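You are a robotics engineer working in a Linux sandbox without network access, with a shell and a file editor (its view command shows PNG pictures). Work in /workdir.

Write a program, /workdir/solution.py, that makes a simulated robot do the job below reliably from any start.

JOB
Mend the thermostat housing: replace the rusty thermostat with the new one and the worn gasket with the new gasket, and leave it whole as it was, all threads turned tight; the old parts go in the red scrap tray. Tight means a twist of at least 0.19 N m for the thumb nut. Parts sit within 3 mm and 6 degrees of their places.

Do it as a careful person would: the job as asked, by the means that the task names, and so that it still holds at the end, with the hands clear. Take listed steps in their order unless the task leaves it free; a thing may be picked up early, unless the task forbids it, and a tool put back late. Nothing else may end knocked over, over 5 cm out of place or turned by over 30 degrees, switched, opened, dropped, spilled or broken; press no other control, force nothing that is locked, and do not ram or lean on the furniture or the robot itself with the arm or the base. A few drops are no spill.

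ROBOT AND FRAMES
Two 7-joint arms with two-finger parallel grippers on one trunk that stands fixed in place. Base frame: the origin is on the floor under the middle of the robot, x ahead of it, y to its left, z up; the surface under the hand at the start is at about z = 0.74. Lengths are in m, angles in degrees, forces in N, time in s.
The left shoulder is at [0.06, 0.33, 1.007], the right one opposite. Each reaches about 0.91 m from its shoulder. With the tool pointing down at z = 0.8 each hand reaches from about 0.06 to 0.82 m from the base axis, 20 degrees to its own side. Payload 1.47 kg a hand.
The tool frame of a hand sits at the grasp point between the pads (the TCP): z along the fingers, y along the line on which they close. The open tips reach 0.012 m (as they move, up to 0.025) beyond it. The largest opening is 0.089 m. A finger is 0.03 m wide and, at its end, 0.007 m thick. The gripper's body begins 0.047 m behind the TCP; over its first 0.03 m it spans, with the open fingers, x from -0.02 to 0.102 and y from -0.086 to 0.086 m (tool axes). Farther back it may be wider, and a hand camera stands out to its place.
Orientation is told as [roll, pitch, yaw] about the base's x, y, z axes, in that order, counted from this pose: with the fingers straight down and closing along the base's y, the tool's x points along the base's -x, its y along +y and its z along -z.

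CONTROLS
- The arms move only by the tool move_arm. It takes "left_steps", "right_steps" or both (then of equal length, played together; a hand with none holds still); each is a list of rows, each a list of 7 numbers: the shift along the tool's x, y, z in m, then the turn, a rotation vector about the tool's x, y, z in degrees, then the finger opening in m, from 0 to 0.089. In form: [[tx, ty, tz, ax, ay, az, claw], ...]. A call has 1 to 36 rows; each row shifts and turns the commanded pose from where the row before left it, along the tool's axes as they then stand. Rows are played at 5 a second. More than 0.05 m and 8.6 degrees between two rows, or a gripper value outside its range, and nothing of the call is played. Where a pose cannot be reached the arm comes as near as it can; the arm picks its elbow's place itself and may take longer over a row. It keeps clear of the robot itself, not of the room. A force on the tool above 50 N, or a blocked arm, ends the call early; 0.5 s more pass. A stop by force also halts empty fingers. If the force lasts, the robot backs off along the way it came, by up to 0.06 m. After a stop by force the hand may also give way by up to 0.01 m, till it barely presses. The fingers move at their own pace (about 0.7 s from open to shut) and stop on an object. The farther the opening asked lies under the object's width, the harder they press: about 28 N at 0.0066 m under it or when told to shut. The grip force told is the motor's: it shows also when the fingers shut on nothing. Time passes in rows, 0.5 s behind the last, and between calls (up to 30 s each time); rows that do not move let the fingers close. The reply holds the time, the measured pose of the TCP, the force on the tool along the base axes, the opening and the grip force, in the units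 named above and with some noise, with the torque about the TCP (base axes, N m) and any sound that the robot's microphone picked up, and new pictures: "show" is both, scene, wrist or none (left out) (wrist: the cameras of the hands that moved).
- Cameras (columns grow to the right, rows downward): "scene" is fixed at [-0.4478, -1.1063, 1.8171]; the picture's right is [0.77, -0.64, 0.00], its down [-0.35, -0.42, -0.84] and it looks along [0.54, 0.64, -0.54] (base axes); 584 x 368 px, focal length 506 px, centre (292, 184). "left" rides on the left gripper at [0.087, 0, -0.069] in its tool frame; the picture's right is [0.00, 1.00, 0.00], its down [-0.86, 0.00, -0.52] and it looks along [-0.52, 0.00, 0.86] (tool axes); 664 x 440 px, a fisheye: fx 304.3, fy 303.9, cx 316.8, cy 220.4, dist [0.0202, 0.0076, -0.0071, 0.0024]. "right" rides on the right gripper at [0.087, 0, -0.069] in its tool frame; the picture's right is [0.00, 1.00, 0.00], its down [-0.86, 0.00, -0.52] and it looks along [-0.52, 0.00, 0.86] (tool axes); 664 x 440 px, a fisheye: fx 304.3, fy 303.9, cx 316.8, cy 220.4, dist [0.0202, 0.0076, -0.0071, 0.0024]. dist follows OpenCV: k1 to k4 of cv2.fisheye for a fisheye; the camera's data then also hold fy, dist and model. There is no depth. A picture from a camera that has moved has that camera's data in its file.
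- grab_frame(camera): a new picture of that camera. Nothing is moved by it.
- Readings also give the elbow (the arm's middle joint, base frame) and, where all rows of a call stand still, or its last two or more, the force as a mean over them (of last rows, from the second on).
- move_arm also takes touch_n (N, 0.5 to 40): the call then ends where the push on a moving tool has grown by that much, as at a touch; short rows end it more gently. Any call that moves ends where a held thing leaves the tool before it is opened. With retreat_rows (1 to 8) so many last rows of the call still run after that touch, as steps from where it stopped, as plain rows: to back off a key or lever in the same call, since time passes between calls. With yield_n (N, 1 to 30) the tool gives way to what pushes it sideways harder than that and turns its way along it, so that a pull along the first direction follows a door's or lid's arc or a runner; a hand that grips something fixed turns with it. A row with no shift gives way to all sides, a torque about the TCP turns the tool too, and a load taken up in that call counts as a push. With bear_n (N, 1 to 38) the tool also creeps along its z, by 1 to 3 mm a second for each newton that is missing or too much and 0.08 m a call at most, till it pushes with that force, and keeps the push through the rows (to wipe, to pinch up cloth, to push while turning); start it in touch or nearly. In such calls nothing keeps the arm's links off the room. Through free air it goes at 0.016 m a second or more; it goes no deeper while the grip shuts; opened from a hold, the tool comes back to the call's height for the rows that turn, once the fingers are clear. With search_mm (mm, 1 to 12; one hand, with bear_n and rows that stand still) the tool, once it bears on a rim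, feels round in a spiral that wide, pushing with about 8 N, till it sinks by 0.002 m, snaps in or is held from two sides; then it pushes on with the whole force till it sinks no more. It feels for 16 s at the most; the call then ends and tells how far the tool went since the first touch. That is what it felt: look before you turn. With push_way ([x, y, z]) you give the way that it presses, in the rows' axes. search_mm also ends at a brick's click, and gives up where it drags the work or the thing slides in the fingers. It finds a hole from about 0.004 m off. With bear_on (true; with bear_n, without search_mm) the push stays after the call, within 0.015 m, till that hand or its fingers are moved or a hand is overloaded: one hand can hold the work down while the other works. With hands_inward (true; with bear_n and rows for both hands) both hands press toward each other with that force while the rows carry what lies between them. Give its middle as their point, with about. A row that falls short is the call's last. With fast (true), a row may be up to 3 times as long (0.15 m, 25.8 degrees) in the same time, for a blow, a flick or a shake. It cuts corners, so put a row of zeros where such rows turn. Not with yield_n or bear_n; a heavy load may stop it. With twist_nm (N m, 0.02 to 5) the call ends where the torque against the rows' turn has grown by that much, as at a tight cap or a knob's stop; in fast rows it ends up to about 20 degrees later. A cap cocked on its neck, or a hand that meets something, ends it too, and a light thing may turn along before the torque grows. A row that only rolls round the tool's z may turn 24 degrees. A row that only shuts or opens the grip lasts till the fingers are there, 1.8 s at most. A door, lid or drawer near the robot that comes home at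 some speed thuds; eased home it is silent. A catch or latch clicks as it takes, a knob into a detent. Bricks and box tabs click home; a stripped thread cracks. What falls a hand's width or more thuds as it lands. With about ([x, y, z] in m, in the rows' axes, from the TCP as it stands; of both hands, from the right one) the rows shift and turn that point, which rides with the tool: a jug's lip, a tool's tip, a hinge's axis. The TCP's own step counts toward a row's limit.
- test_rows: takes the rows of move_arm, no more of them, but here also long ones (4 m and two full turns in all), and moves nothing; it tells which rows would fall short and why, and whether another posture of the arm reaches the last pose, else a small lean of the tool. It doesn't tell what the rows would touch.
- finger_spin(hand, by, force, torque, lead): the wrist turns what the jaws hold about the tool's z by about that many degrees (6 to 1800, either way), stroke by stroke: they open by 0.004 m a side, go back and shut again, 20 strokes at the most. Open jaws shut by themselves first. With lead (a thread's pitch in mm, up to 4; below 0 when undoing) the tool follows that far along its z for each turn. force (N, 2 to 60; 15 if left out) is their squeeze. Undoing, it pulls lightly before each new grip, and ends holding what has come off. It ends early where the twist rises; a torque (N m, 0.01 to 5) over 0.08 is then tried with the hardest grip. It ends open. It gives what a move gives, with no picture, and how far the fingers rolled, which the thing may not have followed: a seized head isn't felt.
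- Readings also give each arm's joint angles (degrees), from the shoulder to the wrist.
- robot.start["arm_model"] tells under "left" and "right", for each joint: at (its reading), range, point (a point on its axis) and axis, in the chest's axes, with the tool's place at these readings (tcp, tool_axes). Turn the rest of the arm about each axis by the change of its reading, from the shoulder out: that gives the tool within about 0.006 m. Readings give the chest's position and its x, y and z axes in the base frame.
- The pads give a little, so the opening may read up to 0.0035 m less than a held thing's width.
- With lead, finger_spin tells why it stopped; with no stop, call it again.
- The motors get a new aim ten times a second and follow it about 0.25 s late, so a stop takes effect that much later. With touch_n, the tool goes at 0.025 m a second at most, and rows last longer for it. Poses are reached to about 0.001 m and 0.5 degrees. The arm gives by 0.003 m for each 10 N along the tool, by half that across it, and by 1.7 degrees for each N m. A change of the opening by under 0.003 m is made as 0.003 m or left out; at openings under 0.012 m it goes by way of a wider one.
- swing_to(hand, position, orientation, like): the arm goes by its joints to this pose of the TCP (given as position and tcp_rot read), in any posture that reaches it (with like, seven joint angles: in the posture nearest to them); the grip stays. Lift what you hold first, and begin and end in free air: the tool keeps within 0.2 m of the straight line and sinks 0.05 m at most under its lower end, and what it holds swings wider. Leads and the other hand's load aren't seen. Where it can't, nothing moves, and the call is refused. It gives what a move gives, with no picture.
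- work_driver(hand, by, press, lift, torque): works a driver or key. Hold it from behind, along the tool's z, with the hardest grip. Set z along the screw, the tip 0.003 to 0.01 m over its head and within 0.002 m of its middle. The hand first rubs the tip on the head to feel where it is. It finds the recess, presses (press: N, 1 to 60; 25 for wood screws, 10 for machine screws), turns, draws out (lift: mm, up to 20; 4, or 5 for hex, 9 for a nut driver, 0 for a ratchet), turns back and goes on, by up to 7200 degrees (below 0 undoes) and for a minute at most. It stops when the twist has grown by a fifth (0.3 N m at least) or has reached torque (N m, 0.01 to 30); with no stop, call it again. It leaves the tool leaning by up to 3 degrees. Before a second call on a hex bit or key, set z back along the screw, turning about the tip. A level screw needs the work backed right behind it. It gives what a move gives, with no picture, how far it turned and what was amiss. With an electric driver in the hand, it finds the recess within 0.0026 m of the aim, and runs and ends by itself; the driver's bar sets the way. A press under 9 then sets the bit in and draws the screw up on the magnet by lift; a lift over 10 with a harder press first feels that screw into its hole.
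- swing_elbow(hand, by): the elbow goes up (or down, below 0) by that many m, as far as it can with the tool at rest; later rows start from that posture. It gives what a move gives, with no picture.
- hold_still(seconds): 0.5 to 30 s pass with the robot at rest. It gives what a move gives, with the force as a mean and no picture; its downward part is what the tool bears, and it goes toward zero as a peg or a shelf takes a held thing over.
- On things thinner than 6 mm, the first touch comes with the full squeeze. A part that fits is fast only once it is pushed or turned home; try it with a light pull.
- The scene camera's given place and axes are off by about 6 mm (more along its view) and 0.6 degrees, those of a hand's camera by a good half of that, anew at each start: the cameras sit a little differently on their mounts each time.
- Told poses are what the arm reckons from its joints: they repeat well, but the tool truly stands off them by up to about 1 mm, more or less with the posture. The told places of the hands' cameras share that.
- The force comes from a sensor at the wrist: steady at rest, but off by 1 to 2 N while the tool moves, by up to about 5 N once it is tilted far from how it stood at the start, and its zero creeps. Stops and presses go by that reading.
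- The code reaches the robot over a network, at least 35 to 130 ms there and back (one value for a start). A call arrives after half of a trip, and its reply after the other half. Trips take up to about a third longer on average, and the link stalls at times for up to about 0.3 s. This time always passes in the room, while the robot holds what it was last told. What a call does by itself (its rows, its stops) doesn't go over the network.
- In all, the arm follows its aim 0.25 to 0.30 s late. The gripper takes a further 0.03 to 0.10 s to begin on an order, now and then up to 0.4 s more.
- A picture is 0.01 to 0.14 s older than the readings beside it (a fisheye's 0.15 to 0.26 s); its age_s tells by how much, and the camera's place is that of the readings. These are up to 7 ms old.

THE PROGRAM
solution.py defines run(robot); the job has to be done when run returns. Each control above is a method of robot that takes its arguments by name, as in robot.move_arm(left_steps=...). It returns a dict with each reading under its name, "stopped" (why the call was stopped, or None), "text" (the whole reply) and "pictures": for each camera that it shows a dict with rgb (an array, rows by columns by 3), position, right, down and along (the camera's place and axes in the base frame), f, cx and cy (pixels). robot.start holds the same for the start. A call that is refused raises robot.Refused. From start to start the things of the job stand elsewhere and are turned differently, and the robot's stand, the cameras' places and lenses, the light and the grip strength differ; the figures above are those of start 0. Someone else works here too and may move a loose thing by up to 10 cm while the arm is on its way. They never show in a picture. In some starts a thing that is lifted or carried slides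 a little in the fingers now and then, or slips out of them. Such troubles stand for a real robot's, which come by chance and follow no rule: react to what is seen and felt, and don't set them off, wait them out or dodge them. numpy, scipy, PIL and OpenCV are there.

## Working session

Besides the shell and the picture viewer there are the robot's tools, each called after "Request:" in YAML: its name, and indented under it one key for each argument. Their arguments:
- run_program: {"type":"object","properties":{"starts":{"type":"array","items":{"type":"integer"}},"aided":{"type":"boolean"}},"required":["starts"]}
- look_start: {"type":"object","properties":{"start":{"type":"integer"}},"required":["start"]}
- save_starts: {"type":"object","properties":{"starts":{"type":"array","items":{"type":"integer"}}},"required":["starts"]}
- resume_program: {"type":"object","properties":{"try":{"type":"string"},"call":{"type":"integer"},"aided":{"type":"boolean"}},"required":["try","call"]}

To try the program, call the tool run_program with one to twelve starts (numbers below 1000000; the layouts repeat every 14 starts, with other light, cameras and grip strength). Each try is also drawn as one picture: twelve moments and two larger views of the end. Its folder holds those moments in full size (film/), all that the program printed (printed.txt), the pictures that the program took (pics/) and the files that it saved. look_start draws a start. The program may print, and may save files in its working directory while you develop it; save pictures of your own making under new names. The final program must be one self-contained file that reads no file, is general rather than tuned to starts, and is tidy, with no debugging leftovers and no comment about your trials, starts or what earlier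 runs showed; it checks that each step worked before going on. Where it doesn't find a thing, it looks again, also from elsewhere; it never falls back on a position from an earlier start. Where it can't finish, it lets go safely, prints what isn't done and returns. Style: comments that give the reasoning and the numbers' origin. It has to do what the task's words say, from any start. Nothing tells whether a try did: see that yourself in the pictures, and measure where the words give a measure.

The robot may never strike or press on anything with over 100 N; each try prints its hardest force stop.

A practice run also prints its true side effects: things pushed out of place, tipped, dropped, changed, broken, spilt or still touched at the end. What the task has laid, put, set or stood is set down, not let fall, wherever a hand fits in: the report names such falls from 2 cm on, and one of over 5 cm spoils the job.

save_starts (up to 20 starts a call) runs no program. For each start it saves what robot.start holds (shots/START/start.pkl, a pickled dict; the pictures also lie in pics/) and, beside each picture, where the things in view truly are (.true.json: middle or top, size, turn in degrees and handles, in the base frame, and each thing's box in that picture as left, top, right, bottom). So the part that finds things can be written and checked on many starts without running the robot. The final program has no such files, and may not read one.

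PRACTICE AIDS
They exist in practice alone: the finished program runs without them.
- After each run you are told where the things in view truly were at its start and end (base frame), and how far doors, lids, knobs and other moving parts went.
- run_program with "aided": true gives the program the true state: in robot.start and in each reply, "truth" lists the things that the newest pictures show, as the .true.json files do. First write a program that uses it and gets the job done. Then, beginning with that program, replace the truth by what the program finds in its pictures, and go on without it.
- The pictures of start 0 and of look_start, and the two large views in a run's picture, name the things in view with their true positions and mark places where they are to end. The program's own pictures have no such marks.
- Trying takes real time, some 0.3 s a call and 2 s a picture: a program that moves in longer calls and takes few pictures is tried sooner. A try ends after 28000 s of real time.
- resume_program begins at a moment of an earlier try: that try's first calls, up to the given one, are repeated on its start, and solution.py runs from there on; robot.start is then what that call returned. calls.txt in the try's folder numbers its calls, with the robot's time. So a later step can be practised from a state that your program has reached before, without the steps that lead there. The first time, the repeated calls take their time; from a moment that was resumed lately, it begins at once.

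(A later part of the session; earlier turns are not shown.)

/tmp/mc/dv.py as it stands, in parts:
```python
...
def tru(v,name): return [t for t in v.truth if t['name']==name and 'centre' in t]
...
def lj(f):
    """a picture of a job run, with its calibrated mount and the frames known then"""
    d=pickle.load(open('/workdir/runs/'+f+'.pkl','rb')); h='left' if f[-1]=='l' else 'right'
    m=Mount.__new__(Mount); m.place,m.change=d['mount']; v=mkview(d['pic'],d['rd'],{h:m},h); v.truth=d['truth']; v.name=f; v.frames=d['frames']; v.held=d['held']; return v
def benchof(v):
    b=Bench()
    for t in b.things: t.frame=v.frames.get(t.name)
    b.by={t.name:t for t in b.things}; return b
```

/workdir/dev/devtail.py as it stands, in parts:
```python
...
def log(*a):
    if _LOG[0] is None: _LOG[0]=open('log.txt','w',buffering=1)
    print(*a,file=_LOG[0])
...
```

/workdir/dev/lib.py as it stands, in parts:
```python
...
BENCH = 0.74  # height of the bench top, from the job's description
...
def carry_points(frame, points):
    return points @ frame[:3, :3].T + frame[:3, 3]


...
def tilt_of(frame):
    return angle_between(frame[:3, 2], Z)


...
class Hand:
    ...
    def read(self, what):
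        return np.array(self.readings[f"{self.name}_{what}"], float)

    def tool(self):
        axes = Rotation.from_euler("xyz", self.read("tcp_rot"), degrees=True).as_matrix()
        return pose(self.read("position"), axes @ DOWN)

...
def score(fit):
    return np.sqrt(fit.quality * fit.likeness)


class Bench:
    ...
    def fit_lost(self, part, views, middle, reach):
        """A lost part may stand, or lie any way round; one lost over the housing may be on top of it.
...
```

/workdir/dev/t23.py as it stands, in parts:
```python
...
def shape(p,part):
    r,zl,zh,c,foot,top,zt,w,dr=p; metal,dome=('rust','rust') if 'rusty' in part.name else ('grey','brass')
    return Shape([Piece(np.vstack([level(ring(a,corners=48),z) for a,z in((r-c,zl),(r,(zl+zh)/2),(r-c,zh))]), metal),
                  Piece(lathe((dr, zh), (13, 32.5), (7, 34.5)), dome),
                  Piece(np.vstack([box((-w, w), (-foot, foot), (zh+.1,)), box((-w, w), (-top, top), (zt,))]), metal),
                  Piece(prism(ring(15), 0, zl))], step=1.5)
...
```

```bash
cd /workdir; sed -n 276,356p runs/029_start6/log.txt | cut -c1-230; cat dev/mont.py | head -30
```

```text
      fit worn gasket q0.70 l0.68 s0.69 [700.5 267.9 746.5] yaw -70.7 tilt 177.3 | truth-est [ 0.5 -0.9 -0.5] yaw 109 tilt 180
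  205  453.0 l swing_to  -> [700.4 267.6 895.6] rot[ 0.1 -0.1 84.5] w88.8 F[-0.7  0.2  0. ] T0.00 J7 -89 
  206  453.8 l 1r d[0. 0. 0.] a[0. 0. 0.] show=wrist -> [700.4 267.7 895.4] rot[ 0.1 -0.1 84.6] w88.8 F[-0.6  0.2  0. ] m-0.1 T0.01 J7 -89 
  207  458.3 l swing_to  -> [700.3 267.9 895.3] rot[  0.1  -0.1 -95.5] w88.8 F[-0.6  0.3  0. ] T0.00 J7 89 
  208  459.1 l 1r d[0. 0. 0.] a[0. 0. 0.] show=wrist -> [700.3 267.9 895.3] rot[  0.1  -0.1 -95.6] w88.8 F[-0.8  0.4  0. ] m-0.0 T0.00 J7 89 
      fit worn gasket q0.56 l0.57 s0.56 [700.2 267.1 754. ] yaw 109.3 tilt 1.6 | truth-est [ 0.8 -0.1 -8. ] yaw 109 tilt 180
      fit worn gasket q0.63 l0.60 s0.61 [700.2 267.3 746.3] yaw -70.7 tilt 178.4 | truth-est [ 0.8 -0.3 -0.3] yaw 109 tilt 180
PICK worn gasket ('left', 0, 'tool tilt 2', 'goal', array([763., 477., 744.]), 'tilt 0')
  209  467.6 l 1r d[0. 0. 0.] a[0. 0. 0.]  -> [700.3 267.9 895.3] rot[  0.1  -0.1 -95.6] w29.6 F[-0.4  0.4  0.1] m0.0 T0.00 J7 89 
  210  471.7 l swing_to  -> [681.8 314.6 830.2] rot[ -1.3  -0.9 109.3] w29.6 F[-0.6  0.2  0. ] T0.00 J7 -67 
  211  472.5 l 1r d[0. 0. 0.] a[0. 0. 0.] show=wrist -> [681.8 314.8 830.1] rot[ -1.3  -1.  109.4] w29.6 F[-0.7  0.2  0. ] m0.0 T0.00 J7 -67 
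      fit worn gasket q0.55 l0.61 s0.58 [700.3 267.  753.8] yaw -71.2 tilt 1.7 | truth-est [ 0.7 -0.  -7.8] yaw 109 tilt 180
      fit worn gasket q0.53 l0.63 s0.58 [701.  267.2 753.8] yaw -70.7 tilt 1.1 | truth-est [ 0.  -0.2 -7.8] yaw 109 tilt 180
  212  473.8 l 2r d[-0.  -0.1  0.6] a[0.4 0.4 0.5]  -> [681.8 314.8 830.1] rot[ -1.3  -1.  108.9] w29.6 F[-0.6  0.2  0.2] T0.00 J7 -68 
  213  474.8 l 2r d[-0.  -0.1  0.2] a[0.2 0.2 0.1]  -> [682.  315.1 829.8] rot[ -1.7  -0.4 108.9] w29.6 F[-0.8  0.3  0.1] T0.00 J7 -68 
  214  475.8 l 2r d[0.1 0.1 0. ] a[-0.1 -0.2  0.1]  -> [682.1 315.1 829.7] rot[ -1.8  -0.9 108.4] w29.6 F[-0.7  0.3  0.1] T0.00 J7 -68 
  215  476.9 l 2r d[ 0.1  0.2 -0. ] a[-0.2  0.1 -0.3]  -> [682.  314.6 829.7] rot[ -1.2  -0.5 108.9] w29.6 F[-0.6  0.1  0.2] T0.00 J7 -68 
  216  479.3 l 9r d[ 0.5 -0.1 45. ] a[0. 0. 0.] touch_n=5 -> [683.1 314.4 784.4] rot[ -1.2  -0.5 108.9] w29.6 F[-0.7  0.2  0. ] T0.00 J7 -68 
  217  480.9 l 5r d[ 0.1 -0.  10. ] a[0. 0. 0.] touch_n=3 -> [683.6 314.5 775. ] rot[ -1.2  -0.5 108.9] w29.6 F[-0.6  0.4  0.1] T0.00 J7 -68 
  218  482.0 l 1r d[0. 0. 0.] a[0. 0. 0.]  -> [683.6 314.5 775.1] rot[ -1.2  -0.4 108.9] w18.0 F[-0.7  0.1  0.4] m0.4 T0.00 J7 -68 
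  219  485.4 l 14r d[ -0.6  -1.3 -55. ] a[0. 0. 0.] touch_n=15 -> [683.1 313.8 829.4] rot[ -1.5  -0.8 108.9] w18.0 F[-0.8  0.1 -0.8] T-0.02 J7 -68 
SET_DOWN worn gasket
  220  487.4 l 7r d[ -0.4  -0.8 -35. ] a[0. 0. 0.] touch_n=15 -> [682.8 314.3 864.1] rot[ -1.4  -0.7 108.9] w18.0 F[-0.8  0.1 -0.3] T-0.01 J7 -68 
  221  488.8 l swing_to  -> [719.4 504.4 825.4] rot[  0.1   0.  148.3] w18.0 F[-0.7  0.6 -0.1] T0.00 J7 -46 
  222  489.6 l 1r d[0. 0. 0.] a[0. 0. 0.] show=wrist -> [719.6 504.4 825.2] rot[  0.1  -0.1 148.1] w18.0 F[-0.6  0.3 -0.2] m-0.1 T0.00 J7 -47 
      fit worn gasket q0.10 l0.12 s0.11 [763.1 477.3 803.9] yaw -32.0 tilt 0.4 | truth-est [ -4.1   2.7 -27.9] yaw 148 tilt 159
      fit worn gasket q0.64 l0.66 s0.65 [760.7 478.3 783.4] yaw -31.7 tilt 20.1 | truth-est [-1.7  1.7 -7.4] yaw 148 tilt 159
      held [46.9  0.3 47. ] [  1.  -19.9  -0. ] nominal [51.5 -0.  26. ]
      fit scrap tray q0.61 l0.72 s0.66 [751.3 451.4 751.5] yaw 58.7 tilt 0.0 | truth-est [-0.3  0.6  0.5] yaw -31 tilt 0
      fit scrap tray q0.61 l0.73 s0.66 [751.3 451.3 751.5] yaw 58.8 tilt 0.0 | truth-est [-0.3  0.7  0.5] yaw -31 tilt 0
  223  491.3 l 3r d[-5.1 -0.4 -2.8] a[-1.  19.9 -0.4]  -> [714.5 506.9 826.8] rot[  1.1  19.9 148.8] w18.0 F[-0.8  0.2 -0.2] T0.04 J7 -61 
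  224  493.9 l 10r d[-16.   -0.8  44.2] a[0. 0. 0.] touch_n=5 -> [715.  506.8 780.6] rot[  1.   20.  148.8] w18.0 F[-0.5  0.2  0.3] T0.05 J7 -62 
  225  495.1 l 10r d[-4.8 -0.2 13.2] a[0. 0. 0.] touch_n=2.5 -> [714.6 506.9 779. ] rot[  1.1  19.9 148.8] w18.0 F[-0.6  0.2  0.7] T0.03 J7 -62 STOP stopped in row 3 (left hand): the force on the tool changed by as much as was ask
  226  497.4 l 8r d[ 13.6   0.7 -37.6] a[0. 0. 0.] touch_n=15 -> [714.9 507.2 818.8] rot[  1.1  19.8 148.8] w18.0 F[-0.8 -0.1 -0.1] T0.03 J7 -61 
!!! Mishap set_down something lies where it was to go
FREE_HAND
SET_DOWN worn gasket
  227  499.5 l swing_to  -> [530.7 592.7 823.3] rot[  1.1  19.9 120. ] w18.0 F[-0.6  0.2  0. ] T0.03 J7 -112 
  228  500.3 l 1r d[0. 0. 0.] a[0. 0. 0.] show=wrist -> [530.8 592.6 823.3] rot[  1.1  19.9 120. ] w18.0 F[-0.7  0.1  0. ] m-0.1 T0.04 J7 -112 
      fit worn gasket q0.55 l0.70 s0.62 [560.  540.4 802.2] yaw -60.2 tilt 0.2 | truth-est [-0.  -0.4 -8.2] yaw 120 tilt 180
      fit worn gasket q0.57 l0.70 s0.63 [560.2 540.5 802.2] yaw -60.2 tilt 0.3 | truth-est [-0.2 -0.5 -8.2] yaw 120 tilt 180
      held [47.2 -0.1 45.5] [  1.1 -19.7  -0. ] nominal [51.5 -0.  26. ]
  229  501.4 l 1r d[-0.2  0.3  1.3] a[-0.  -0.2 -0. ]  -> [530.9 591.9 822.1] rot[  1.1  19.9 120. ] w18.0 F[-0.7  0.2  0. ] T0.05 J7 -112 
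  230  504.0 l 10r d[-15.8  -0.8  44.2] a[0. 0. 0.] touch_n=5 -> [531.1 592.1 775.1] rot[  1.1  19.9 120. ] w18.0 F[-0.7  0.1  0.2] T0.04 J7 -115 
  231  505.1 l 10r d[-4.7 -0.3 13.2] a[0. 0. 0.] touch_n=2.5 -> [531.2 592.3 775. ] rot[  1.1  19.9 120. ] w18.0 F[-0.6  0.4  0.4] T0.04 J7 -115 STOP stopped in row 3 (left hand): the force on the tool changed by as much as was as
  232  507.6 l 9r d[ 13.6   0.7 -37.6] a[0. 0. 0.] touch_n=15 -> [530.3 592.2 815.4] rot[  1.1  19.9 120. ] w18.0 F[-0.6  0.2 -0.1] T0.03 J7 -113 
!!! Mishap set_down something lies where it was to go
SET_DOWN worn gasket
  233  509.9 l swing_to  -> [491.6 708.8 821.9] rot[ 1.3 19.6 90.2] w18.0 F[-0.7  0.3 -0.3] T0.04 J7 -141 
  234  511.6 l 1r d[0. 0. 0.] a[0. 0. 0.] show=wrist -> [490.2 710.1 822. ] rot[ 1.3 19.6 90.2] w18.0 F[-0.7  0.2 -0.3] m-0.2 T0.05 J7 -142 
      fit worn gasket q0.53 l0.69 s0.60 [489.4 650.3 800.6] yaw -90.1 tilt 0.3 | truth-est [-0.4 -0.3 -8.6] yaw 90 tilt 179
      fit worn gasket q0.55 l0.69 s0.61 [489.5 650.2 800.6] yaw -90.1 tilt 0.6 | truth-est [-0.5 -0.2 -8.6] yaw 90 tilt 179
      held [47.3  0.  45.6] [  1.  -19.7   0. ] nominal [51.5 -0.  26. ]
  235  512.6 l 1r d[-0.1 -0.1 -0. ] a[ 0.  0. -0.]  -> [490.3 709.9 822. ] rot[ 1.3 19.6 90.2] w18.0 F[-0.6  0.3 -0.3] T0.04 J7 -142 
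  236  515.6 l 10r d[-15.9  -0.8  44.2] a[0. 0. 0.] touch_n=5 -> [490.6 710.2 775.2] rot[ 1.3 19.6 90.2] w18.0 F[-0.5  0.5  0.8] T0.05 J7 -143 STOP stopped in row 10 (left hand): the force on the tool changed by as much as was ask
  237  518.0 l 9r d[ 13.4   0.9 -37.7] a[0. 0. 0.] touch_n=15 -> [490.8 710.3 814.9] rot[ 1.3 19.6 90.2] w18.0 F[-0.7  0.3 -0.2] T0.04 J7 -142 
!!! Mishap set_down something lies where it was to go
SET_DOWN worn gasket
!!! Mishap set_down there is no clear way for the hand
  238  521.2 l 12r d[-16.   -1.   44.8] a[0. 0. 0.] touch_n=4 -> [491.1 710.2 775.4] rot[ 1.3 19.6 90.2] w18.0 F[-0.4  0.3  0.5] T0.04 J7 -142 STOP stopped in row 12 (left hand): the force on the tool changed by as much as was ask
  239  522.3 l 1r d[0. 0. 0.] a[0. 0. 0.]  -> [491.1 710.2 775.2] rot[ 1.3 19.6 90.2] w29.6 F[-0.7  0.3  0.1] m0.4 T0.05 J7 -142 
  240  525.1 l 11r d[ 18.5   0.  -51.8] a[0. 0. 0.] touch_n=8 -> [491.8 709.9 830.4] rot[ 1.3 19.6 90.2] w29.6 F[-0.8  0.4  0. ] T0.04 J7 -141 
FIND worn gasket
  241  526.3 l 1r d[0. 0. 0.] a[0. 0. 0.]  -> [491.8 710.  830.3] rot[ 1.3 19.6 90.2] w88.8 F[-0.7  0.3  0.1] m0.1 T0.03 J7 -141 
  242  528.2 l swing_to  -> [489.5 650.4 960. ] rot[  0.1   0.1 126.8] w88.8 F[-0.6  0.5  0.2] T-0.01 J7 -90 
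  243  529.0 l 1r d[0. 0. 0.] a[0. 0. 0.] show=wrist -> [490.  650.1 960.2] rot[  0.2   0.2 126.7] w88.8 F[-0.6  0.3  0.1] m0.1 T-0.01 J7 -90 
  244  533.4 l swing_to  -> [489.8 650.4 959.8] rot[ -0.1   0.  -53.4] w88.8 F[-0.8  0.2  0. ] T0.00 J7 89 
  245  534.3 l 1r d[0. 0. 0.] a[0. 0. 0.] show=wrist -> [490.3 650.4 960.1] rot[ -0.1   0.  -53.5] w88.8 F[-0.4  0.4  0.1] m0.1 T0.01 J7 89 
      fit worn gasket q0.64 l0.61 s0.63 [489.8 649.8 754.1] yaw 89.5 tilt 2.2 | truth-est [ 0.2  0.2 -8.1] yaw 90 tilt 180
      fit worn gasket q0.70 l0.66 s0.68 [489.9 650.1 746.4] yaw -90.4 tilt 178.5 | truth-est [ 0.1 -0.1 -0.4] yaw 90 tilt 180
  246  547.2 l swing_to  -> [489.9 650.2 895.4] rot[  0.   -0.2 126.7] w88.8 F[-0.6  0.3  0.1] T0.00 J7 -89 
  247  548.0 l 1r d[0. 0. 0.] a[0. 0. 0.] show=wrist -> [489.7 650.2 895. ] rot[  0.   -0.2 126.8] w88.8 F[-0.7  0.4  0.2] m0.2 T0.01 J7 -89 
  248  552.4 l swing_to  -> [489.7 650.6 895. ] rot[  0.   -0.1 -53.2] w88.8 F[-0.8  0.2  0.2] T0.00 J7 90 
  249  553.2 l 1r d[0. 0. 0.] a[0. 0. 0.] show=wrist -> [489.7 650.5 895. ] rot[  0.   -0.1 -53.3] w88.8 F[-0.7  0.3  0.1] m0.1 T0.00 J7 90 
      fit worn gasket q0.61 l0.60 s0.60 [490.2 650.  753.9] yaw 89.8 tilt 1.7 | truth-est [-0.2 -0.  -7.9] yaw 90 tilt 180
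      fit worn gasket q0.67 l0.66 s0.67 [490.2 650.2 746.1] yaw -90.2 tilt 178.3 | truth-est [-0.2 -0.2 -0.1] yaw 90 tilt 180
PICK worn gasket ('left', 'waist', 'tool tilt 30', 'goal', array([743., 424., 757.]), 'tilt 178')
  250  561.0 l 1r d[0. 0. 0.] a[0. 0. 0.]  -> [489.7 650.6 895. ] rot[  0.   -0.1 -53.3] w29.6 F[-0.7  0.4  0.1] m0.1 T-0.01 J7 90 
  251  566.4 l swing_to  -> [497.8 687.6 838.2] rot[ 13.7  22.2 120.6] w29.6 F[-1.   0.5  0.3] T0.08 J7 -113 STOP stopped (left hand): the arm was blocked (hand on something outside); the commanded pose i
!!! Mishap pick the arm was stopped on its way
FREE_HAND
import sys,pickle,numpy as np,cv2
from PIL import Image
# usage: mont.py out cols scale files...
out=sys.argv[1];cols=int(sys.argv[2]);sc=float(sys.argv[3])
ims=[]
for f in sys.argv[4:]:
    im=pickle.load(open(f,'rb'))['pic']['rgb'] if f.endswith('pkl') else np.array(Image.open(f).convert('RGB'))
    im=cv2.resize(im,None,fx=sc,fy=sc,interpolation=cv2.INTER_CUBIC)
    cv2.putText(im,'/'.join(f.split('/')[-2:]),(5,18),0,0.55,(255,255,0),1)
    ims.append(im)
h=max(i.shape[0] for i in ims);w=max(i.shape[1] for i in ims)
rows=(len(ims)+cols-1)//cols
M=np.zeros((rows*h,cols*w,3),np.uint8)
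for k,im in enumerate(ims): M[k//cols*h:k//cols*h+im.shape[0],k%cols*w:k%cols*w+im.shape[1]]=im
Image.fromarray(M).save(out)
```

```bash
cd /workdir; python3 - <<'E'
import cv2,glob,numpy as np
ims=[]
for s in (1,2,3,9,10,6):
    f=sorted(glob.glob(f'runs/029_start{s}/pics/*t.png'))
    ims.append(cv2.imread(f[-1]))
cv2.imwrite('/tmp/a.png',np.vstack([np.hstack(ims[:3]),np.hstack(ims[3:])]))
E
```

```text
(no output)
```

View /tmp/a.png

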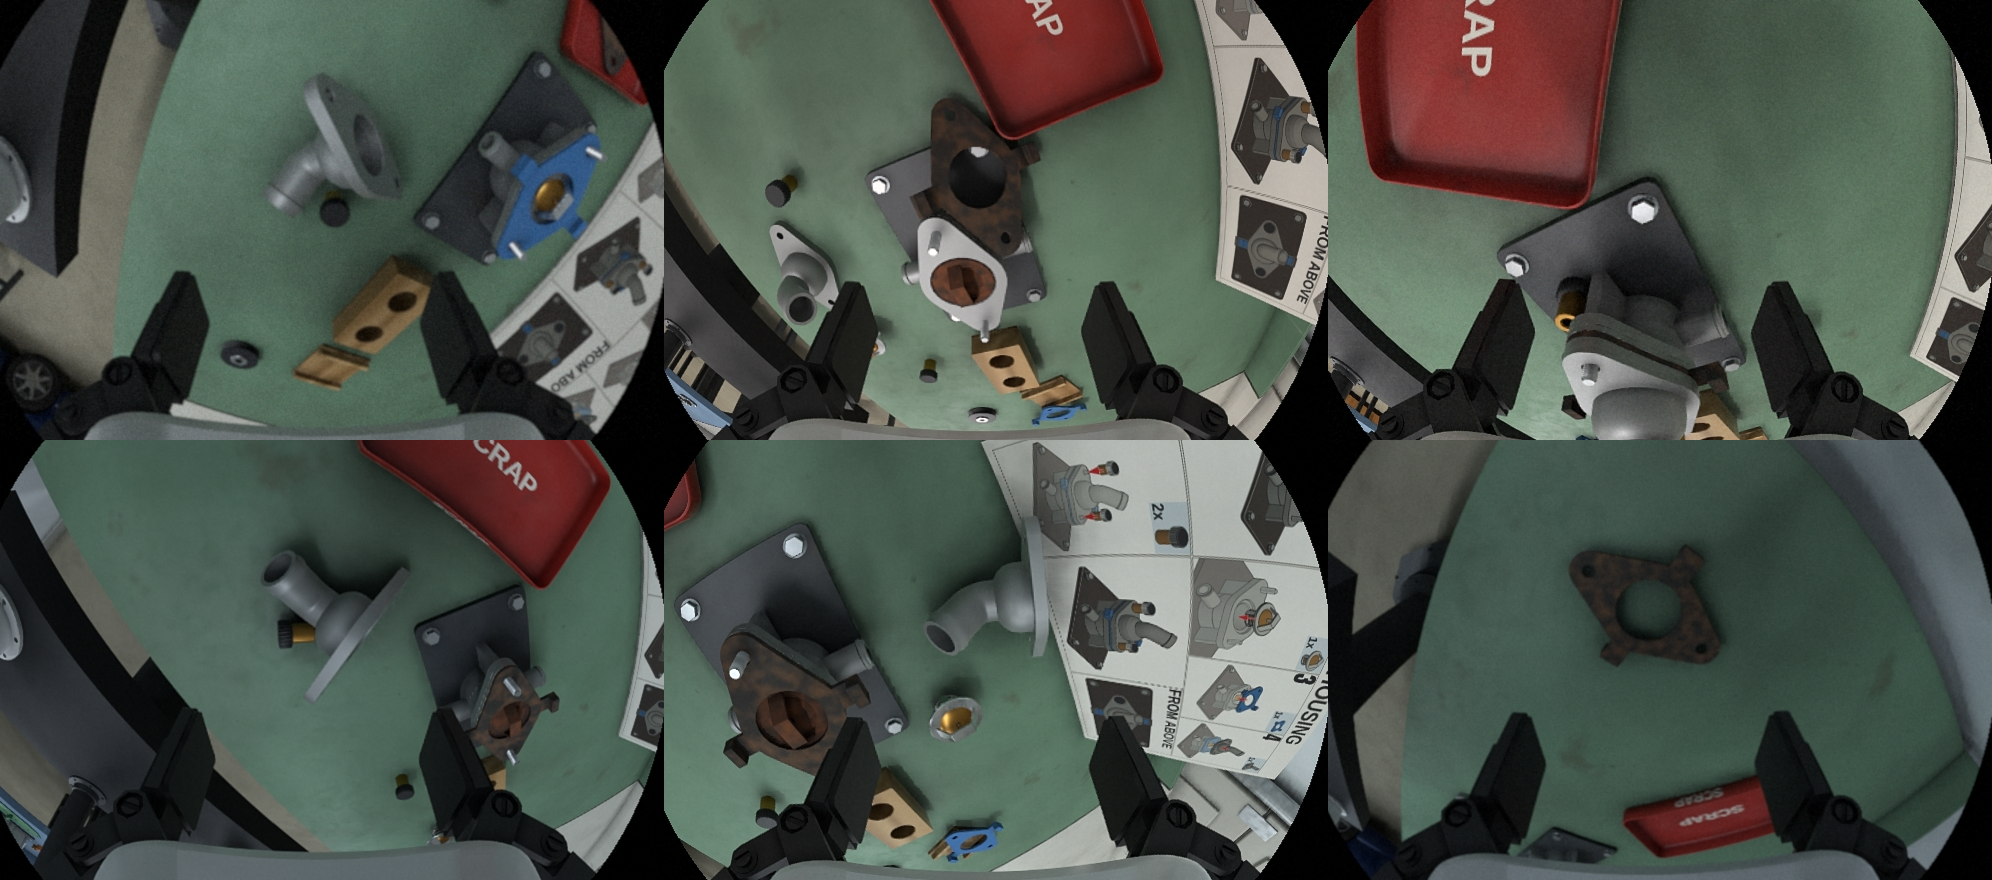

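View /workdir/runs/029_start6/film/11_581s.png

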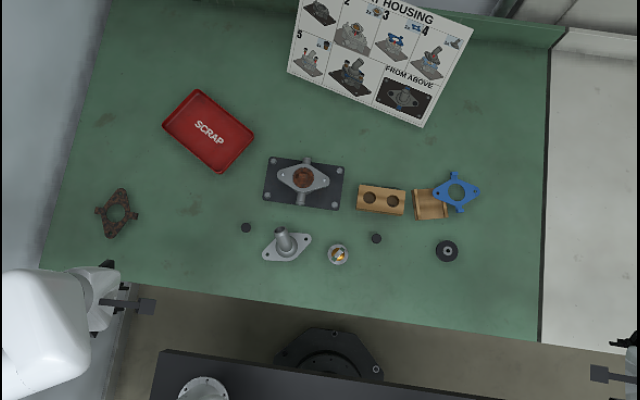

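```bash
cd /workdir; python3 - <<'E'
import glob,re
for f in sorted(glob.glob('runs/02[1-9]_start*/log.txt')):
    L=open(f).read().split('\n')
    for i,l in enumerate(L):
        if 'slipped out' in l:
            inj=any('INJECT' in x for x in L[max(0,i-4):i])
            # next heading other than FIND/FREE_HAND/PARK
            j=next(j for j in range(i+1,len(L)) if re.match(r'(PICK|STAND_UP|END|CHECK|!!!)',L[j]))
            nm=next((x for x in L[i:j] if x.startswith('FIND')),'?')[5:]
            fit=[x for x in L[i:j] if 'fit '+nm in x]
            print(f[5:-8],'inj' if inj else 'REAL',nm,'|',re.sub(r' +',' ',fit[-1][fit[-1].index(' s0'):]).replace('truth-est','T') if fit else '','|',L[j][:28])
E
```

```text
021_start109 REAL right thumb nut |  s0.65 [ 385.9 -201.1 755.1] yaw 2.6 tilt 1.9 | T [ 0.1 -0.9 0.9] yaw 146 tilt 0 | PICK water outlet ('left', 0
021_start109 REAL right thumb nut |  s0.73 [ 351.8 -155.1 756.3] yaw -89.6 tilt 179.2 | T [ 0.2 -0.9 -0.3] yaw 114 tilt 180 | STAND_UP right thumb nut
021_start112 REAL new thermostat |  s0.71 [440.1 -56.6 762.4] yaw 87.3 tilt 0.6 | T [ 0.9 -0.4 0.6] yaw 267 tilt 0 | PICK new thermostat ('left',
024_start200 REAL worn gasket |  s0.52 [594.3 168.6 812.1] yaw 0.1 tilt 0.7 | T [-0.3 1.4 -2.1] yaw 0 tilt 0 | PICK worn gasket ('left', 0,
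024_start202 REAL new thermostat |  s0.65 [492.4 78.4 761.3] yaw 74.7 tilt 58.7 | T [ 0.6 -0.4 -0.3] yaw 229 tilt 59 | STAND_UP new thermostat
024_start205 REAL water outlet |  s0.71 [417.8 -31.2 786.5] yaw 0.6 tilt 0.8 | T [0.2 0.2 0.5] yaw 0 tilt 0 | PICK water outlet ('right', 
024_start207 REAL new thermostat |  s0.70 [425.8 -99.7 763.4] yaw 20.2 tilt 0.5 | T [ 0.2 -0.3 -0.4] yaw 18 tilt 0 | PICK new thermostat ('right'
024_start210 REAL water outlet |  s0.72 [358.3 58.4 762.1] yaw -125.0 tilt 114.0 | T [ 0.7 -0.4 0.9] yaw 25 tilt 114 | STAND_UP water outlet
024_start211 REAL water outlet |  s0.70 [385.2 -28.7 787.4] yaw -7.6 tilt 0.6 | T [ 1.8 -0.3 -0.4] yaw -8 tilt 0 | PICK worn gasket ('left', 0,
026_start224 REAL worn gasket |  s0.61 [643.5 119.6 810. ] yaw 0.5 tilt 0.6 | T [ 0.5 0.4 -0. ] yaw 0 tilt 0 | PICK worn gasket ('left', 0,
026_start225 REAL right thumb nut |  s0.67 [ 465.7 -149.7 755. ] yaw 1.0 tilt 0.3 | T [0.3 0.7 1. ] yaw 206 tilt 0 | PICK right thumb nut ('right
026_start226 REAL new thermostat |  s0.68 [468.7 -69.5 764.2] yaw 6.3 tilt 0.5 | T [ 0.3 0.5 -1.2] yaw 7 tilt 0 | PICK new thermostat ('left',
026_start234 REAL right thumb nut |  s0.78 [560.3 41.9 750.7] yaw 23.4 tilt 77.2 | T [-0.3 -0.9 1.3] yaw 5 tilt 79 | STAND_UP right thumb nut
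026_start234 REAL new thermostat |  s0.80 [782. 12.3 762.5] yaw 94.0 tilt 0.4 | T [-1. -0.3 1.5] yaw 93 tilt 0 | PICK new thermostat ('left',
026_start234 REAL new thermostat |  s0.75 [769.1 8.5 762.5] yaw 92.8 tilt 0.5 | T [-0.1 -0.5 0.5] yaw 92 tilt 0 | PICK new thermostat ('left',
028_start0 inj right thumb nut |  s0.75 [475.1 57.1 751.1] yaw 30.4 tilt 75.0 | T [-0.1 0.9 0.9] yaw 196 tilt 80 | STAND_UP right thumb nut
028_start0 inj right thumb nut |  s0.77 [488. 61.9 751.4] yaw 23.4 tilt 75.6 | T [-0. 0.1 0.6] yaw 169 tilt 79 | PICK right thumb nut ('left'
028_start0 inj rusty thermostat |  s0.55 [645.6 120.5 797.8] yaw 1.3 tilt 1.9 | T [-0.6 -0.5 0.2] yaw 2 tilt 0 | PICK rusty thermostat ('left
028_start0 inj new thermostat |  s0.75 [456. -43.2 763.4] yaw 94.2 tilt 0.5 | T [0. 0.2 0.6] yaw -85 tilt 0 | PICK new thermostat ('left',
028_start0 inj new gasket |  s0.89 [ 488.1 -346.8 746. ] yaw 119.9 tilt 0.0 | T [-0.1 -0.2 0. ] yaw -60 tilt 0 | PICK new gasket ('right', 0,
029_start1 inj water outlet |  s0.48 [599.4 -29.3 855. ] yaw -0.2 tilt 0.8 | T [-0.4 -0.7 -0. ] yaw 0 tilt 0 | PICK water outlet ('left', 0
029_start1 inj water outlet |  s0.67 [451.7 -24.3 787. ] yaw 0.3 tilt 0.8 | T [-0.7 0.3 -0. ] yaw 0 tilt 0 | PICK worn gasket ('left', 0,
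029_start1 inj water outlet |  s0.48 [464.4 6.6 761.5] yaw 154.2 tilt 114.0 | T [0.6 0.4 1.5] yaw 13 tilt 115 | STAND_UP water outlet
029_start1 inj water outlet |  s0.50 [ 419.1 -124.1 758.9] yaw -74.1 tilt 114.7 | T [0.9 0.1 4.1] yaw 67 tilt 115 | !!! Trouble stand_up the wat
029_start10 inj left thumb nut |  s0.80 [572.5 203.9 751.1] yaw 73.0 tilt 79.1 | T [-0.5 0.1 0.9] yaw -85 tilt 80 | STAND_UP left thumb nut
029_start10 REAL water outlet |  s0.60 [857.2 113. 761.4] yaw -155.1 tilt 116.0 | T [-1.2 -1. 1.6] yaw 0 tilt 115 | STAND_UP water outlet
029_start11 inj water outlet |  s0.47 [573.6 -20.1 783.3] yaw -25.0 tilt 1.4 | T [26.4 40.1 71.7] yaw 0 tilt 0 | PICK water outlet ('left', 0
029_start12 inj left thumb nut |  s0.81 [595.6 218.7 751.3] yaw -68.8 tilt 77.9 | T [-0.6 0.3 0.7] yaw 102 tilt 80 | STAND_UP left thumb nut
029_start12 inj worn gasket |  s0.73 [659.9 308.1 769.4] yaw 172.6 tilt 7.4 | T [-0.9 -0.1 -0.4] yaw -8 tilt 8 | PICK worn gasket ('left', 0,
029_start12 inj worn gasket |  s0.75 [641.1 397.1 749.9] yaw 165.1 tilt 0.2 | T [-1.1 0.9 0.1] yaw -15 tilt 0 | PICK rusty thermostat ('left
029_start12 inj new thermostat |  s0.79 [486.7 34.8 763.1] yaw 135.3 tilt 0.3 | T [-0.7 1.2 -0.1] yaw -45 tilt 0 | PICK new thermostat ('left',
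029_start12 REAL new gasket |  s0.85 [ 803.4 -236.9 756.6] yaw 132.8 tilt 12.8 | T [-0.4 0.9 0.4] yaw 134 tilt 13 | PICK new gasket ('right', 9,
029_start12 inj new gasket |  s0.93 [518.3 -88. 745.3] yaw 119.7 tilt 0.5 | T [-0.3 1. 0.7] yaw 120 tilt 0 | PICK new gasket ('left', 0, 
029_start2 inj worn gasket |  s0.73 [688.5 97.1 776.5] yaw 174.0 tilt 37.2 | T [-0.5 -1.1 0.5] yaw 5 tilt 37 | END real 546 cpu 32
029_start3 inj left thumb nut |  s0.70 [590.6 53.6 736.2] yaw -102.5 tilt 94.3 | T [-68.6 -29.6 27.8] yaw 57 tilt 180 | STAND_UP left thumb nut
029_start4 inj worn gasket |  s0.57 [594.5 169.6 809.8] yaw 0.9 tilt 0.2 | T [0.5 0.4 0.2] yaw 1 tilt 0 | PICK worn gasket ('left', 0,
029_start4 inj rusty thermostat |  s0.54 [595.1 169.1 799.6] yaw -2.7 tilt 3.7 | T [-0.1 0.9 -1.6] yaw -1 tilt 0 | PICK rusty thermostat ('left
029_start4 REAL new thermostat |  s0.71 [484.7 87.9 762.7] yaw 104.7 tilt 0.5 | T [0.3 0.1 0.3] yaw -76 tilt 0 | PICK new thermostat ('left',
029_start4 inj new thermostat |  s0.71 [484.5 88.1 762.6] yaw 104.7 tilt 0.5 | T [ 0.5 -0.1 0.4] yaw -76 tilt 0 | PICK new thermostat ('left',
029_start4 inj new gasket |  s0.90 [ 621.8 -100.8 767. ] yaw -164.5 tilt 26.6 | T [ 0.2 -0.2 -0. ] yaw 9 tilt 27 | PICK new gasket ('right', 0,
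029_start5 REAL water outlet |  s0.47 [548.6 -30.7 855.7] yaw -0.4 tilt 1.7 | T [ 1.4 0.7 -0.7] yaw 0 tilt 0 | PICK water outlet ('left', 0
029_start5 inj water outlet |  s0.51 [282.6 -10.5 777.6] yaw 15.4 tilt 86.2 | T [-0.6 0.5 0.4] yaw -65 tilt 84 | STAND_UP water outlet
029_start5 inj water outlet |  s0.53 [324.3 0.2 779.3] yaw -131.7 tilt 82.1 | T [-0.3 0.8 -0.3] yaw 270 tilt 83 | PICK water outlet ('left', '
029_start5 inj worn gasket |  s0.65 [444.1 -21.3 743. ] yaw -157.2 tilt 173.2 | T [-1.1 0.3 8. ] yaw 22 tilt 5 | PICK worn gasket ('left', 0,
029_start5 inj worn gasket |  s0.63 [441.2 -13.5 750.1] yaw 17.8 tilt 5.5 | T [-0.2 0.5 0.9] yaw 17 tilt 5 | PICK worn gasket ('left', 0,
029_start6 inj worn gasket |  s0.58 [645.4 171. 810.5] yaw 0.4 tilt 0.2 | T [ 0.6 -1. -0.5] yaw 0 tilt 0 | PICK worn gasket ('left', 0,
029_start6 inj worn gasket |  s0.66 [702.8 283. 750.2] yaw -73.7 tilt 170.3 | T [ 0.2 0. -0.2] yaw 106 tilt 170 | PICK worn gasket ('left', 0,
029_start6 inj worn gasket |  s0.61 [700.2 267.3 746.3] yaw -70.7 tilt 178.4 | T [ 0.8 -0.3 -0.3] yaw 109 tilt 180 | PICK worn gasket ('left', 0,
029_start7 inj rusty thermostat |  s0.64 [646.2 169.5 799.9] yaw 0.1 tilt 3.0 | T [-1.2 0.5 -1.9] yaw 0 tilt 0 | PICK rusty thermostat ('left
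029_start7 inj new thermostat |  s0.63 [529.4 127.8 761.8] yaw 21.7 tilt 59.5 | T [-0.4 0.2 -0.8] yaw 182 tilt 59 | STAND_UP new thermostat
029_start7 inj new thermostat |  s0.66 [430.7 165.2 762.6] yaw 166.3 tilt 59.0 | T [ 0.3 -0.2 -1.6] yaw 186 tilt 59 | PICK new thermostat ('left',
029_start7 inj new gasket |  s0.85 [461.3 11.4 747.5] yaw 134.8 tilt 0.7 | T [-0.3 -0.4 -1.5] yaw -46 tilt 0 | PICK new gasket ('left', 0, 
029_start7 inj new gasket |  s0.77 [559.1 92.7 757.4] yaw -21.9 tilt 11.9 | T [-0.1 -0.7 -2.4] yaw -22 tilt 10 | PICK new gasket ('left', 0, 
029_start8 inj worn gasket |  s0.61 [595.4 70.1 809.3] yaw 0.7 tilt 0.3 | T [-0.4 -0.1 0.7] yaw 0 tilt 0 | PICK worn gasket ('left', 0,
029_start8 inj water outlet |  s0.69 [377.3 273.1 787.2] yaw 36.2 tilt 0.6 | T [-1.3 -0.1 -0.2] yaw 36 tilt 0 | PICK water outlet ('left', 0
029_start9 inj right thumb nut |  s0.67 [396.7 -66.8 752. ] yaw -29.0 tilt 78.8 | T [ 0.3 -1.2 -0. ] yaw 157 tilt 80 | STAND_UP right thumb nut
029_start9 inj water outlet |  s0.59 [463.4 140.8 761.4] yaw 76.2 tilt 115.2 | T [ 0.6 -0.8 1.6] yaw -66 tilt 115 | STAND_UP water outlet
```

```bash
cd /workdir; cat dev/dv.py; cat dev/fake.py; cat dev/mc.py; cat dev/ed.py
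```

```text
import pickle,json,glob,sys,time
from lib import *
import lib
from PIL import Image
np.set_printoptions(suppress=True,precision=3,linewidth=170)
R0=np.diag([-1.,1.,-1.])
def rot(rpy): return Rotation.from_euler('xyz',rpy,degrees=True).as_matrix()@R0
def mkview(pic,rd,mounts,h=None):
    if h is None: h=min(('left','right'),key=lambda h:np.linalg.norm(np.array(rd[h+'_position'])-pic['position']))
    tool=pose(rd[h+'_position'],rot(rd[h+'_tcp_rot']))
    if h not in mounts: mounts[h]=Mount(pic,tool); mounts[h].place=np.array([0.087,0,-0.069])
    v=View(pic,mounts[h],tool,rd[h+'_width']); v.h=h; v.rd=rd
    return v
def lv(f,mounts=None):
    d=pickle.load(open('/workdir/runs/'+f+'.pkl','rb')); v=mkview(d['pic'],d['rd'],{} if mounts is None else mounts); v.truth=d.get('truth') or d['rd'].get('truth') or json.load(open('/workdir/shots/0/pics/000_scene.true.json'))['things']; v.name=f; return v
def startviews(i,mounts=None):
    s=pickle.load(open(f'/workdir/shots/{i}/start.pkl','rb')); mounts={} if mounts is None else mounts; out=[]
    for h in('left','right'):
        v=mkview(s['pictures'][h],s,mounts,h); v.truth=json.load(open(f'/workdir/shots/{i}/pics/000_{h}.true.json'))['things']; v.name=f'{i}{h}'; out.append(v)
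    return out
def tru(v,name): return [t for t in v.truth if t['name']==name and 'centre' in t]
def overlay(v,items,zoom=3,half=110,centre=None,gain=1.3):
    if centre is None: centre=v.project(carry_points(items[0][1],items[0][0].middle))
    M=np.array([[zoom,0,zoom*(half-centre[0])],[0,zoom,zoom*(half-centre[1])]],float); n=int(2*half*zoom)
    im=cv2.warpAffine(np.clip(v.picture['rgb']*float(gain),0,255).astype(np.uint8),M,(n,n),flags=cv2.INTER_CUBIC)
    for k,(sh,fr) in enumerate(items):
        eye=v.camera()[:3,3]; e=sh.seen_from(carry_points(inverse(fr),eye)); P=carry_points(fr,e.point); ok=np.ones(len(P),bool)
        for s2,f2 in items:
            if f2 is not fr: ok&=~s2.hides(carry_points(inverse(f2),P),carry_points(inverse(f2),eye))
        uv=v.project(P[ok]); c=sample(v.clear,uv)>0.5 if len(uv) else []
        for (x,y),r,cl in zip(uv@M[:,:2].T+M[:,2],e.rim[ok],c):
            if abs(x)<5000 and abs(y)<5000: cv2.circle(im,(int(x*16),int(y*16)),14,((255,255,0) if r else (255,0,255)) if cl else (255,0,0),-1,cv2.LINE_AA,4)
    cv2.putText(im,getattr(v,'name',''),(5,15),0,0.5,(255,255,255),1)
    return im
def sheet(ims,cols,f='/tmp/a.png'):
    h=max(i.shape[0] for i in ims);w=max(i.shape[1] for i in ims); rows=(len(ims)+cols-1)//cols
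    M=np.zeros((rows*h,cols*w,3),np.uint8)
    for k,im in enumerate(ims): M[k//cols*h:k//cols*h+im.shape[0],k%cols*w:k%cols*w+im.shape[1]]=im if im.ndim==3 else im[...,None]
    Image.fromarray(M).save(f)
def hpose(v):
    t=tru(v,'worn gasket')[0]['centre']; return pose([t[0],t[1],BENCH])
def up(fr,z,y=0): return fr@pose([0,y*MM,z*MM])
def closed(H): return [(gasket_shape('rust'),up(H,64)),(OUTLET,up(H,68)),(NUT,up(H,78,54)),(NUT,up(H,78,-54))]

def cal(st):
    MC=pickle.load(open('/workdir/dev/mounts.pkl','rb')); out={}
    for h in('left','right'):
        m=Mount.__new__(Mount); m.place=np.array([0.087,0,-0.069]); m.change=MC[st][h].copy(); out[h]=m
    return out
def lc(f): return lv(f,cal(int(f.split('/')[0].split('start')[1])))
def names(pat): return [f[14:-4] for f in sorted(glob.glob('/workdir/runs/'+pat+'.pkl'))]
def alltruth(i):
    T={}
    for c in('scene','left','right'):
        for t in json.load(open(f'/workdir/shots/{i}/pics/000_{c}.true.json'))['things']:
            if 'centre' in t or 'top' in t: T[t['name']]=t
    for n in names(f'01[23]_start{i%14}/*'):
        for t in pickle.load(open('/workdir/runs/'+n+'.pkl','rb'))['truth'] or []:
            if 'centre' in t or 'top' in t: T.setdefault(t['name'],t)
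    return T
def calibrated_start(i):
    out=[]
    for v in startviews(i):
        align_camera(View(v.picture,v.mount,v.tool,None)); u=View(v.picture,v.mount,v.tool,0.089); u.name=v.name; u.truth=v.truth; u.h=v.h; out.append(u)
    return out
def lj(f):
    """a picture of a job run, with its calibrated mount and the frames known then"""
    d=pickle.load(open('/workdir/runs/'+f+'.pkl','rb')); h='left' if f[-1]=='l' else 'right'
    m=Mount.__new__(Mount); m.place,m.change=d['mount']; v=mkview(d['pic'],d['rd'],{h:m},h); v.truth=d['truth']; v.name=f; v.frames=d['frames']; v.held=d['held']; return v
def benchof(v):
    b=Bench()
    for t in b.things: t.frame=v.frames.get(t.name)
    b.by={t.name:t for t in b.things}; return b
from dv import *
import lib,traceback
class Fake:
    Refused=ValueError
    def __init__(s,i): s.start=pickle.load(open(f'/workdir/shots/{i}/start.pkl','rb'))
LOG=[]
def setread(h,tool,q=None):
    if q is None:
        q=h.arm.posture(tool,0)
        if q is None: LOG.append('   !! no posture %s'%tool[:3,3].round(3)); q=h.read('joint angles')
    h.readings[h.name+'_position']=tool[:3,3].copy(); h.readings[h.name+'_tcp_rot']=Rotation.from_matrix(tool[:3,:3]@DOWN).as_euler('xyz',degrees=True); h.readings[h.name+'_joint angles']=q
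    h.readings[h.name+'_mean force']=np.zeros(3); h.readings[h.name+'_torque']=np.array([0,0,.3]); h.readings[h.name+'_width']=h.opening
def call(h,control,**o):
    if control=='swing_to':
        setread(h,pose(o['position'],rot(o['orientation'])),np.array(o['like'])); LOG.append('   swing %s %s J7 %.0f J4 %.0f'%(h.name,np.round(o['position'],3),o['like'][6],o['like'][3]))
    else: setread(h,h.aim)
    if h.part: h.part.frame=h.tool()@h.held
    if o.get('twist_nm')==0.16: h.n=getattr(h,'n',0)+1; return h.n%7==0
    return 'twist_nm' in o
def patch():
    Hand.call=call; Hand.gripping=lambda h:True; Hand.look=lambda h:None
    Mover.look=lambda s:None; Bench.track=lambda *a,**k:True
    Bench.best_fit=lambda s,t,f,*a,**k:Fit(f[0],1,1)
    def study(s):
        for side in(1,-1):
            t=s.viewpoint(s.hand,s.bench.housing.frame[:3,3]+Z*.06,.16,side*np.array([90,60,120,30]))
            if t is None: LOG.append('   !! no viewpoint')
            else: s.hand.opening=WIDE; s.travel(t)
        s.hand.housing=s.bench.housing.frame
    Mechanic.study_housing=study
    def holds(s): return s.hand.part is not None
    Mechanic.holds_on=holds
def surveyed(i):
    f=f'/tmp/sv{i}.pkl'; job=Job(Fake(i))
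    try: fr,job.bench.bare=pickle.load(open(f,'rb'))
    except FileNotFoundError:
        job.use=lambda h:None; job.study_housing=lambda:[job.hands[0].view(WIDE)]; job.survey(); del job.use,job.study_housing; job.bench.assemble(min(job.bench.housing.alike(job.bench.housing.frame),key=lambda f:apart(f,np.eye(4))[1])); fr=[t.frame for t in job.bench.things]; pickle.dump((fr,job.bench.bare),open(f,'wb'))
    for t,x in zip(job.bench.things,fr): t.frame=x
    return job
if __name__=='__main__':
    jobs={int(i):surveyed(int(i)) for i in sys.argv[2:]}; patch()
    op=Mechanic.pick
    def pick(s,part,way):
        LOG.append(' %s: %s grip %d from %s to %s'%(part.name,way.hand.name,next((i for i,g in enumerate(part.grips) if g is way.grip),-1),way.source[:3,3].round(3),way.goal[:3,3].round(3))); return op(s,part,way)
    Mechanic.pick=pick
    for i,job in jobs.items():
        LOG.clear(); t0=time.time()
        def sv(): job.hand=job.hands[1]; job.take_over(job.hands[0])
        job.survey=sv
        try:
            for w,a in job.steps(): a()
            job.park(); r='ok'
        except Exception as e: r=repr(e) if isinstance(e,Trouble) else traceback.format_exc()
        print('start',i,r,'%.1fs'%(time.time()-t0),'swings',sum('swing' in l for l in LOG))
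        for l in LOG:
            if sys.argv[1]=='2' or '!!' in l or (sys.argv[1]=='1' and 'swing' not in l): print(l)
"""mc.py seed n : offline recovery trials with fallen or moved parts"""
from fake import *
import io,contextlib
seed,n=int(sys.argv[1]),int(sys.argv[2]); only=sys.argv[3:] 
for i in range(14): surveyed(i)
patch()
def lose(t): t.true=t.frame; t.frame,t.last=None,t.frame[:3,3]
Thing.lose=lose
def find(s,t):
    f=t.true
    if isinstance(t,Part) and fallen(f):
        tilt,side=min(t.lying,key=lambda w:abs(w[0]-tilt_of(f))+abs((w[1]-low_side(f)+180)%360-180)*(t.facets==180)*.2)
        if t.facets==1: side=low_side(f)
        up=f[:3,2]; r=t.resting(tilt,side); yaw=np.degrees(np.arctan2(up[1],up[0])) if tilt<179 else rng.uniform(0,360)
        f=spun(yaw,(*carry_points(f,t.shape.middle)[:2],BENCH))@r
    t.frame=f
    s.use(min(s.hands,key=lambda h:np.linalg.norm(f[:3,3]-h.arm.shoulder)-0.1*(h is s.hand)))
    if not s.look_round(t.middle(),0.1): LOG.append('!! no view')
Mechanic.find=find
Mover.look=lambda s:1
def track(b,t,view,spread=None,about=None):
    if about is not None: t.frame=nudged(t.frame,rng.normal(size=6)*spread*0.7,about)
    elif isinstance(t,Part) and not b.seated(t): t.frame=nudged(t.frame,rng.normal(size=6)*np.array([.001,.001,0,0,0,1.5]),pose(t.middle()))
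    return True
Bench.track=track
op=Mechanic.pick
def pick(s,part,way):
    LOG.append(' pick %s %s from %s tilt %.0f to %s tilt %.0f'%(part.name,way.hand.name,way.source[:3,3].round(3),tilt_of(way.source),way.goal[:3,3].round(3),tilt_of(way.goal))); return op(s,part,way)
Mechanic.pick=pick
Mechanic.study_housing=lambda s:setattr(s.hand,'housing',s.bench.housing.frame)
for k in ([int(x) for x in only] or range(seed,seed+n)):
    rng=np.random.default_rng(k); i=int(rng.integers(14)); job=surveyed(i); b=job.bench; LOG.clear(); t0=time.time()
    job.hand=job.hands[1]; job.take_over(job.hands[0])
    steps=job.steps()[1:11]; j=int(rng.integers(10)); part=steps[j][1].args[0]
    # the state before that step, without moving
    home=part.middle()
    for w,a in steps[:j]:
        p=a.args[0]
        if 'take' in w: p.frame=next(iter(job.bench_places(p)))[0]
        elif 'scrap' in w: p.frame=b.tray.frame@spun(0,np.array([28 if 'gasket' in w else -70,0,4])*MM)
        else: p.frame=b.seat_of(p)
    a=part.middle(); c={'take':next(iter(job.bench_places(part)))[0][:3,3],'scra':b.tray.middle(),'fit ':b.housing.middle()}[steps[j][0][:4]]
    for _ in range(200):
        at=a+(c-a)*rng.uniform()*(rng.uniform()<.6)+rng.normal(size=3)*0.05; at[2]=BENCH
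        fell=rng.uniform()<(0.15 if isinstance(part,Gasket) else 0.75)
        f=spun(rng.uniform(0,360),at)@(part.resting(*part.lying[rng.integers(len(part.lying))]) if fell else np.eye(4))
        if b.tray.frame is not None and np.all(np.abs(carry_points(inverse(b.tray.frame),at)[:2])<(.11,.075)): f=shifted(f,Z*.004)
        if clearance(part.shape,f,b.others(part))>0 and at[0]>b.housing.middle()[0]-0.28: break
    else: continue
    b.bare[tuple(b.cell_of(carry_points(part.frame,part.shape.wire)).T)]=1
    part.frame=f; part.lose(); out=io.StringIO()
    try:
        with contextlib.redirect_stdout(out): steps[j][1]()
        r='ok'
    except Exception as e: r='FAIL '+(repr(e) if isinstance(e,Trouble) else traceback.format_exc())
    H=b.housing.middle()
    print(k,'L%d'%i,steps[j][0],'at',at[:2].round(2),'rel',(at-H)[:2].round(2),'gap %.0f'%(1e3*clearance(part.shape,f,b.others(part))),'tilt %.0f'%tilt_of(f),r,'picks',sum('pick' in l for l in LOG),'mishaps',out.getvalue().count('\n'),set(l.split(': ')[1] for l in out.getvalue().splitlines()) or '','%.0fs'%(time.time()-t0),[l for l in LOG if '!!' in l][:1] or '',flush=True)
    if only: print('\n'.join(LOG))
def sub(f,a,b):
    s=open('/workdir/dev/src/'+f).read(); assert s.count(a)==1,(f,a,s.count(a)); open('/workdir/dev/src/'+f,'w').write(s.replace(a,b))
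```

```bash
cd /workdir/dev; cp -r src src_bak2; cat > t40.py <<'E'
"""t40.py part nparts [filter]: replay the searches for lost parts"""
from dv import *
import re,os
def cases():
    out=[]
    for f in sorted(glob.glob('/workdir/runs/02[1-9]_start*/log.txt')+glob.glob('/workdir/runs/0[3-9]*_start*/log.txt')):
        L=open(f).read().split('\n'); run=f.split('/')[-2]
        for i,l in enumerate(L):
            if l.startswith('FIND ') and l[5:] not in('housing','leaflet','scrap tray'):
                j=next(j for j in range(i+1,len(L)) if re.match(r'(PICK|STAND_UP|END|CHECK|!!!|FREE|FIND)',L[j]))
                pairs=[];cur=[]
                for x in L[i:j]:
                    if 'show=wrist' in x: w=x.split(); cur.append('%s/%03d%s'%(run,int(w[0]),w[2]))
                    elif 'fit ' in x and cur: pairs.append(cur); cur=[]
                out.append((l[5:],pairs))
    return out
def aim(v,z):
    t=v.tool; return t[:3,3]+t[:3,2]*(z-t[2,3])/t[2,2]
if __name__=='__main__':
  for k,(name,pairs) in enumerate(cases()):
    if k%int(sys.argv[2])!=int(sys.argv[1]) or (sys.argv[3:] and not any(a in pairs[0][0]+name for a in sys.argv[3:])): continue
    res=[];t0=time.time()
    for pr in pairs[:4]:
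        vs=[lj(p) for p in pr]; b=benchof(vs[0]); part=b.by[name]; part.frame=None
        ts=[t for v in vs for t in tru(v,'thumb nut' if 'nut' in name else name)]
        far=vs[0].tool[2,3]>0.94 and abs(np.linalg.norm(aim(vs[0],BENCH)-vs[0].tool[:3,3])-0.22)<0.004
        mid=aim(vs[0],BENCH+0.02*(not far))
        fit=b.fit_lost(part,vs,mid,0.22 if far else 0.04)
        if fit.frame is None: res.append('none'); continue
        c=carry_points(fit.frame,part.shape.middle); t=min(ts,key=lambda t:np.linalg.norm(c-t['centre']),default=None)
        e=np.linalg.norm(c-t['centre'])*1e3 if t else -1; a=tilt_of(fit.frame)-t['tilt'] if t else 0
        res.append('%s s%.2f e%4.1f a%4.0f%s'%('F' if far else 'N',score(fit),e,a,' BAD' if e>6 or abs(a)>15 else '    '))
    print('%-20s %-17s'%(pairs[0][0],name),' | '.join(res),'%.0fs'%(time.time()-t0),flush=True)
E
(OMP_NUM_THREADS=1 python3 t40.py 0 2 > /tmp/b0.txt 2>&1 &) ; OMP_NUM_THREADS=1 python3 t40.py 1 2 > /tmp/b1.txt 2>&1; sleep 20; cat /tmp/b0.txt /tmp/b1.txt | sort > /tmp/base40.txt; cat /tmp/base40.txt
```

```text
Still running in the background as job /tmp/bash_jobs.1000/2e19a77a2c2e (pid 9100).
```

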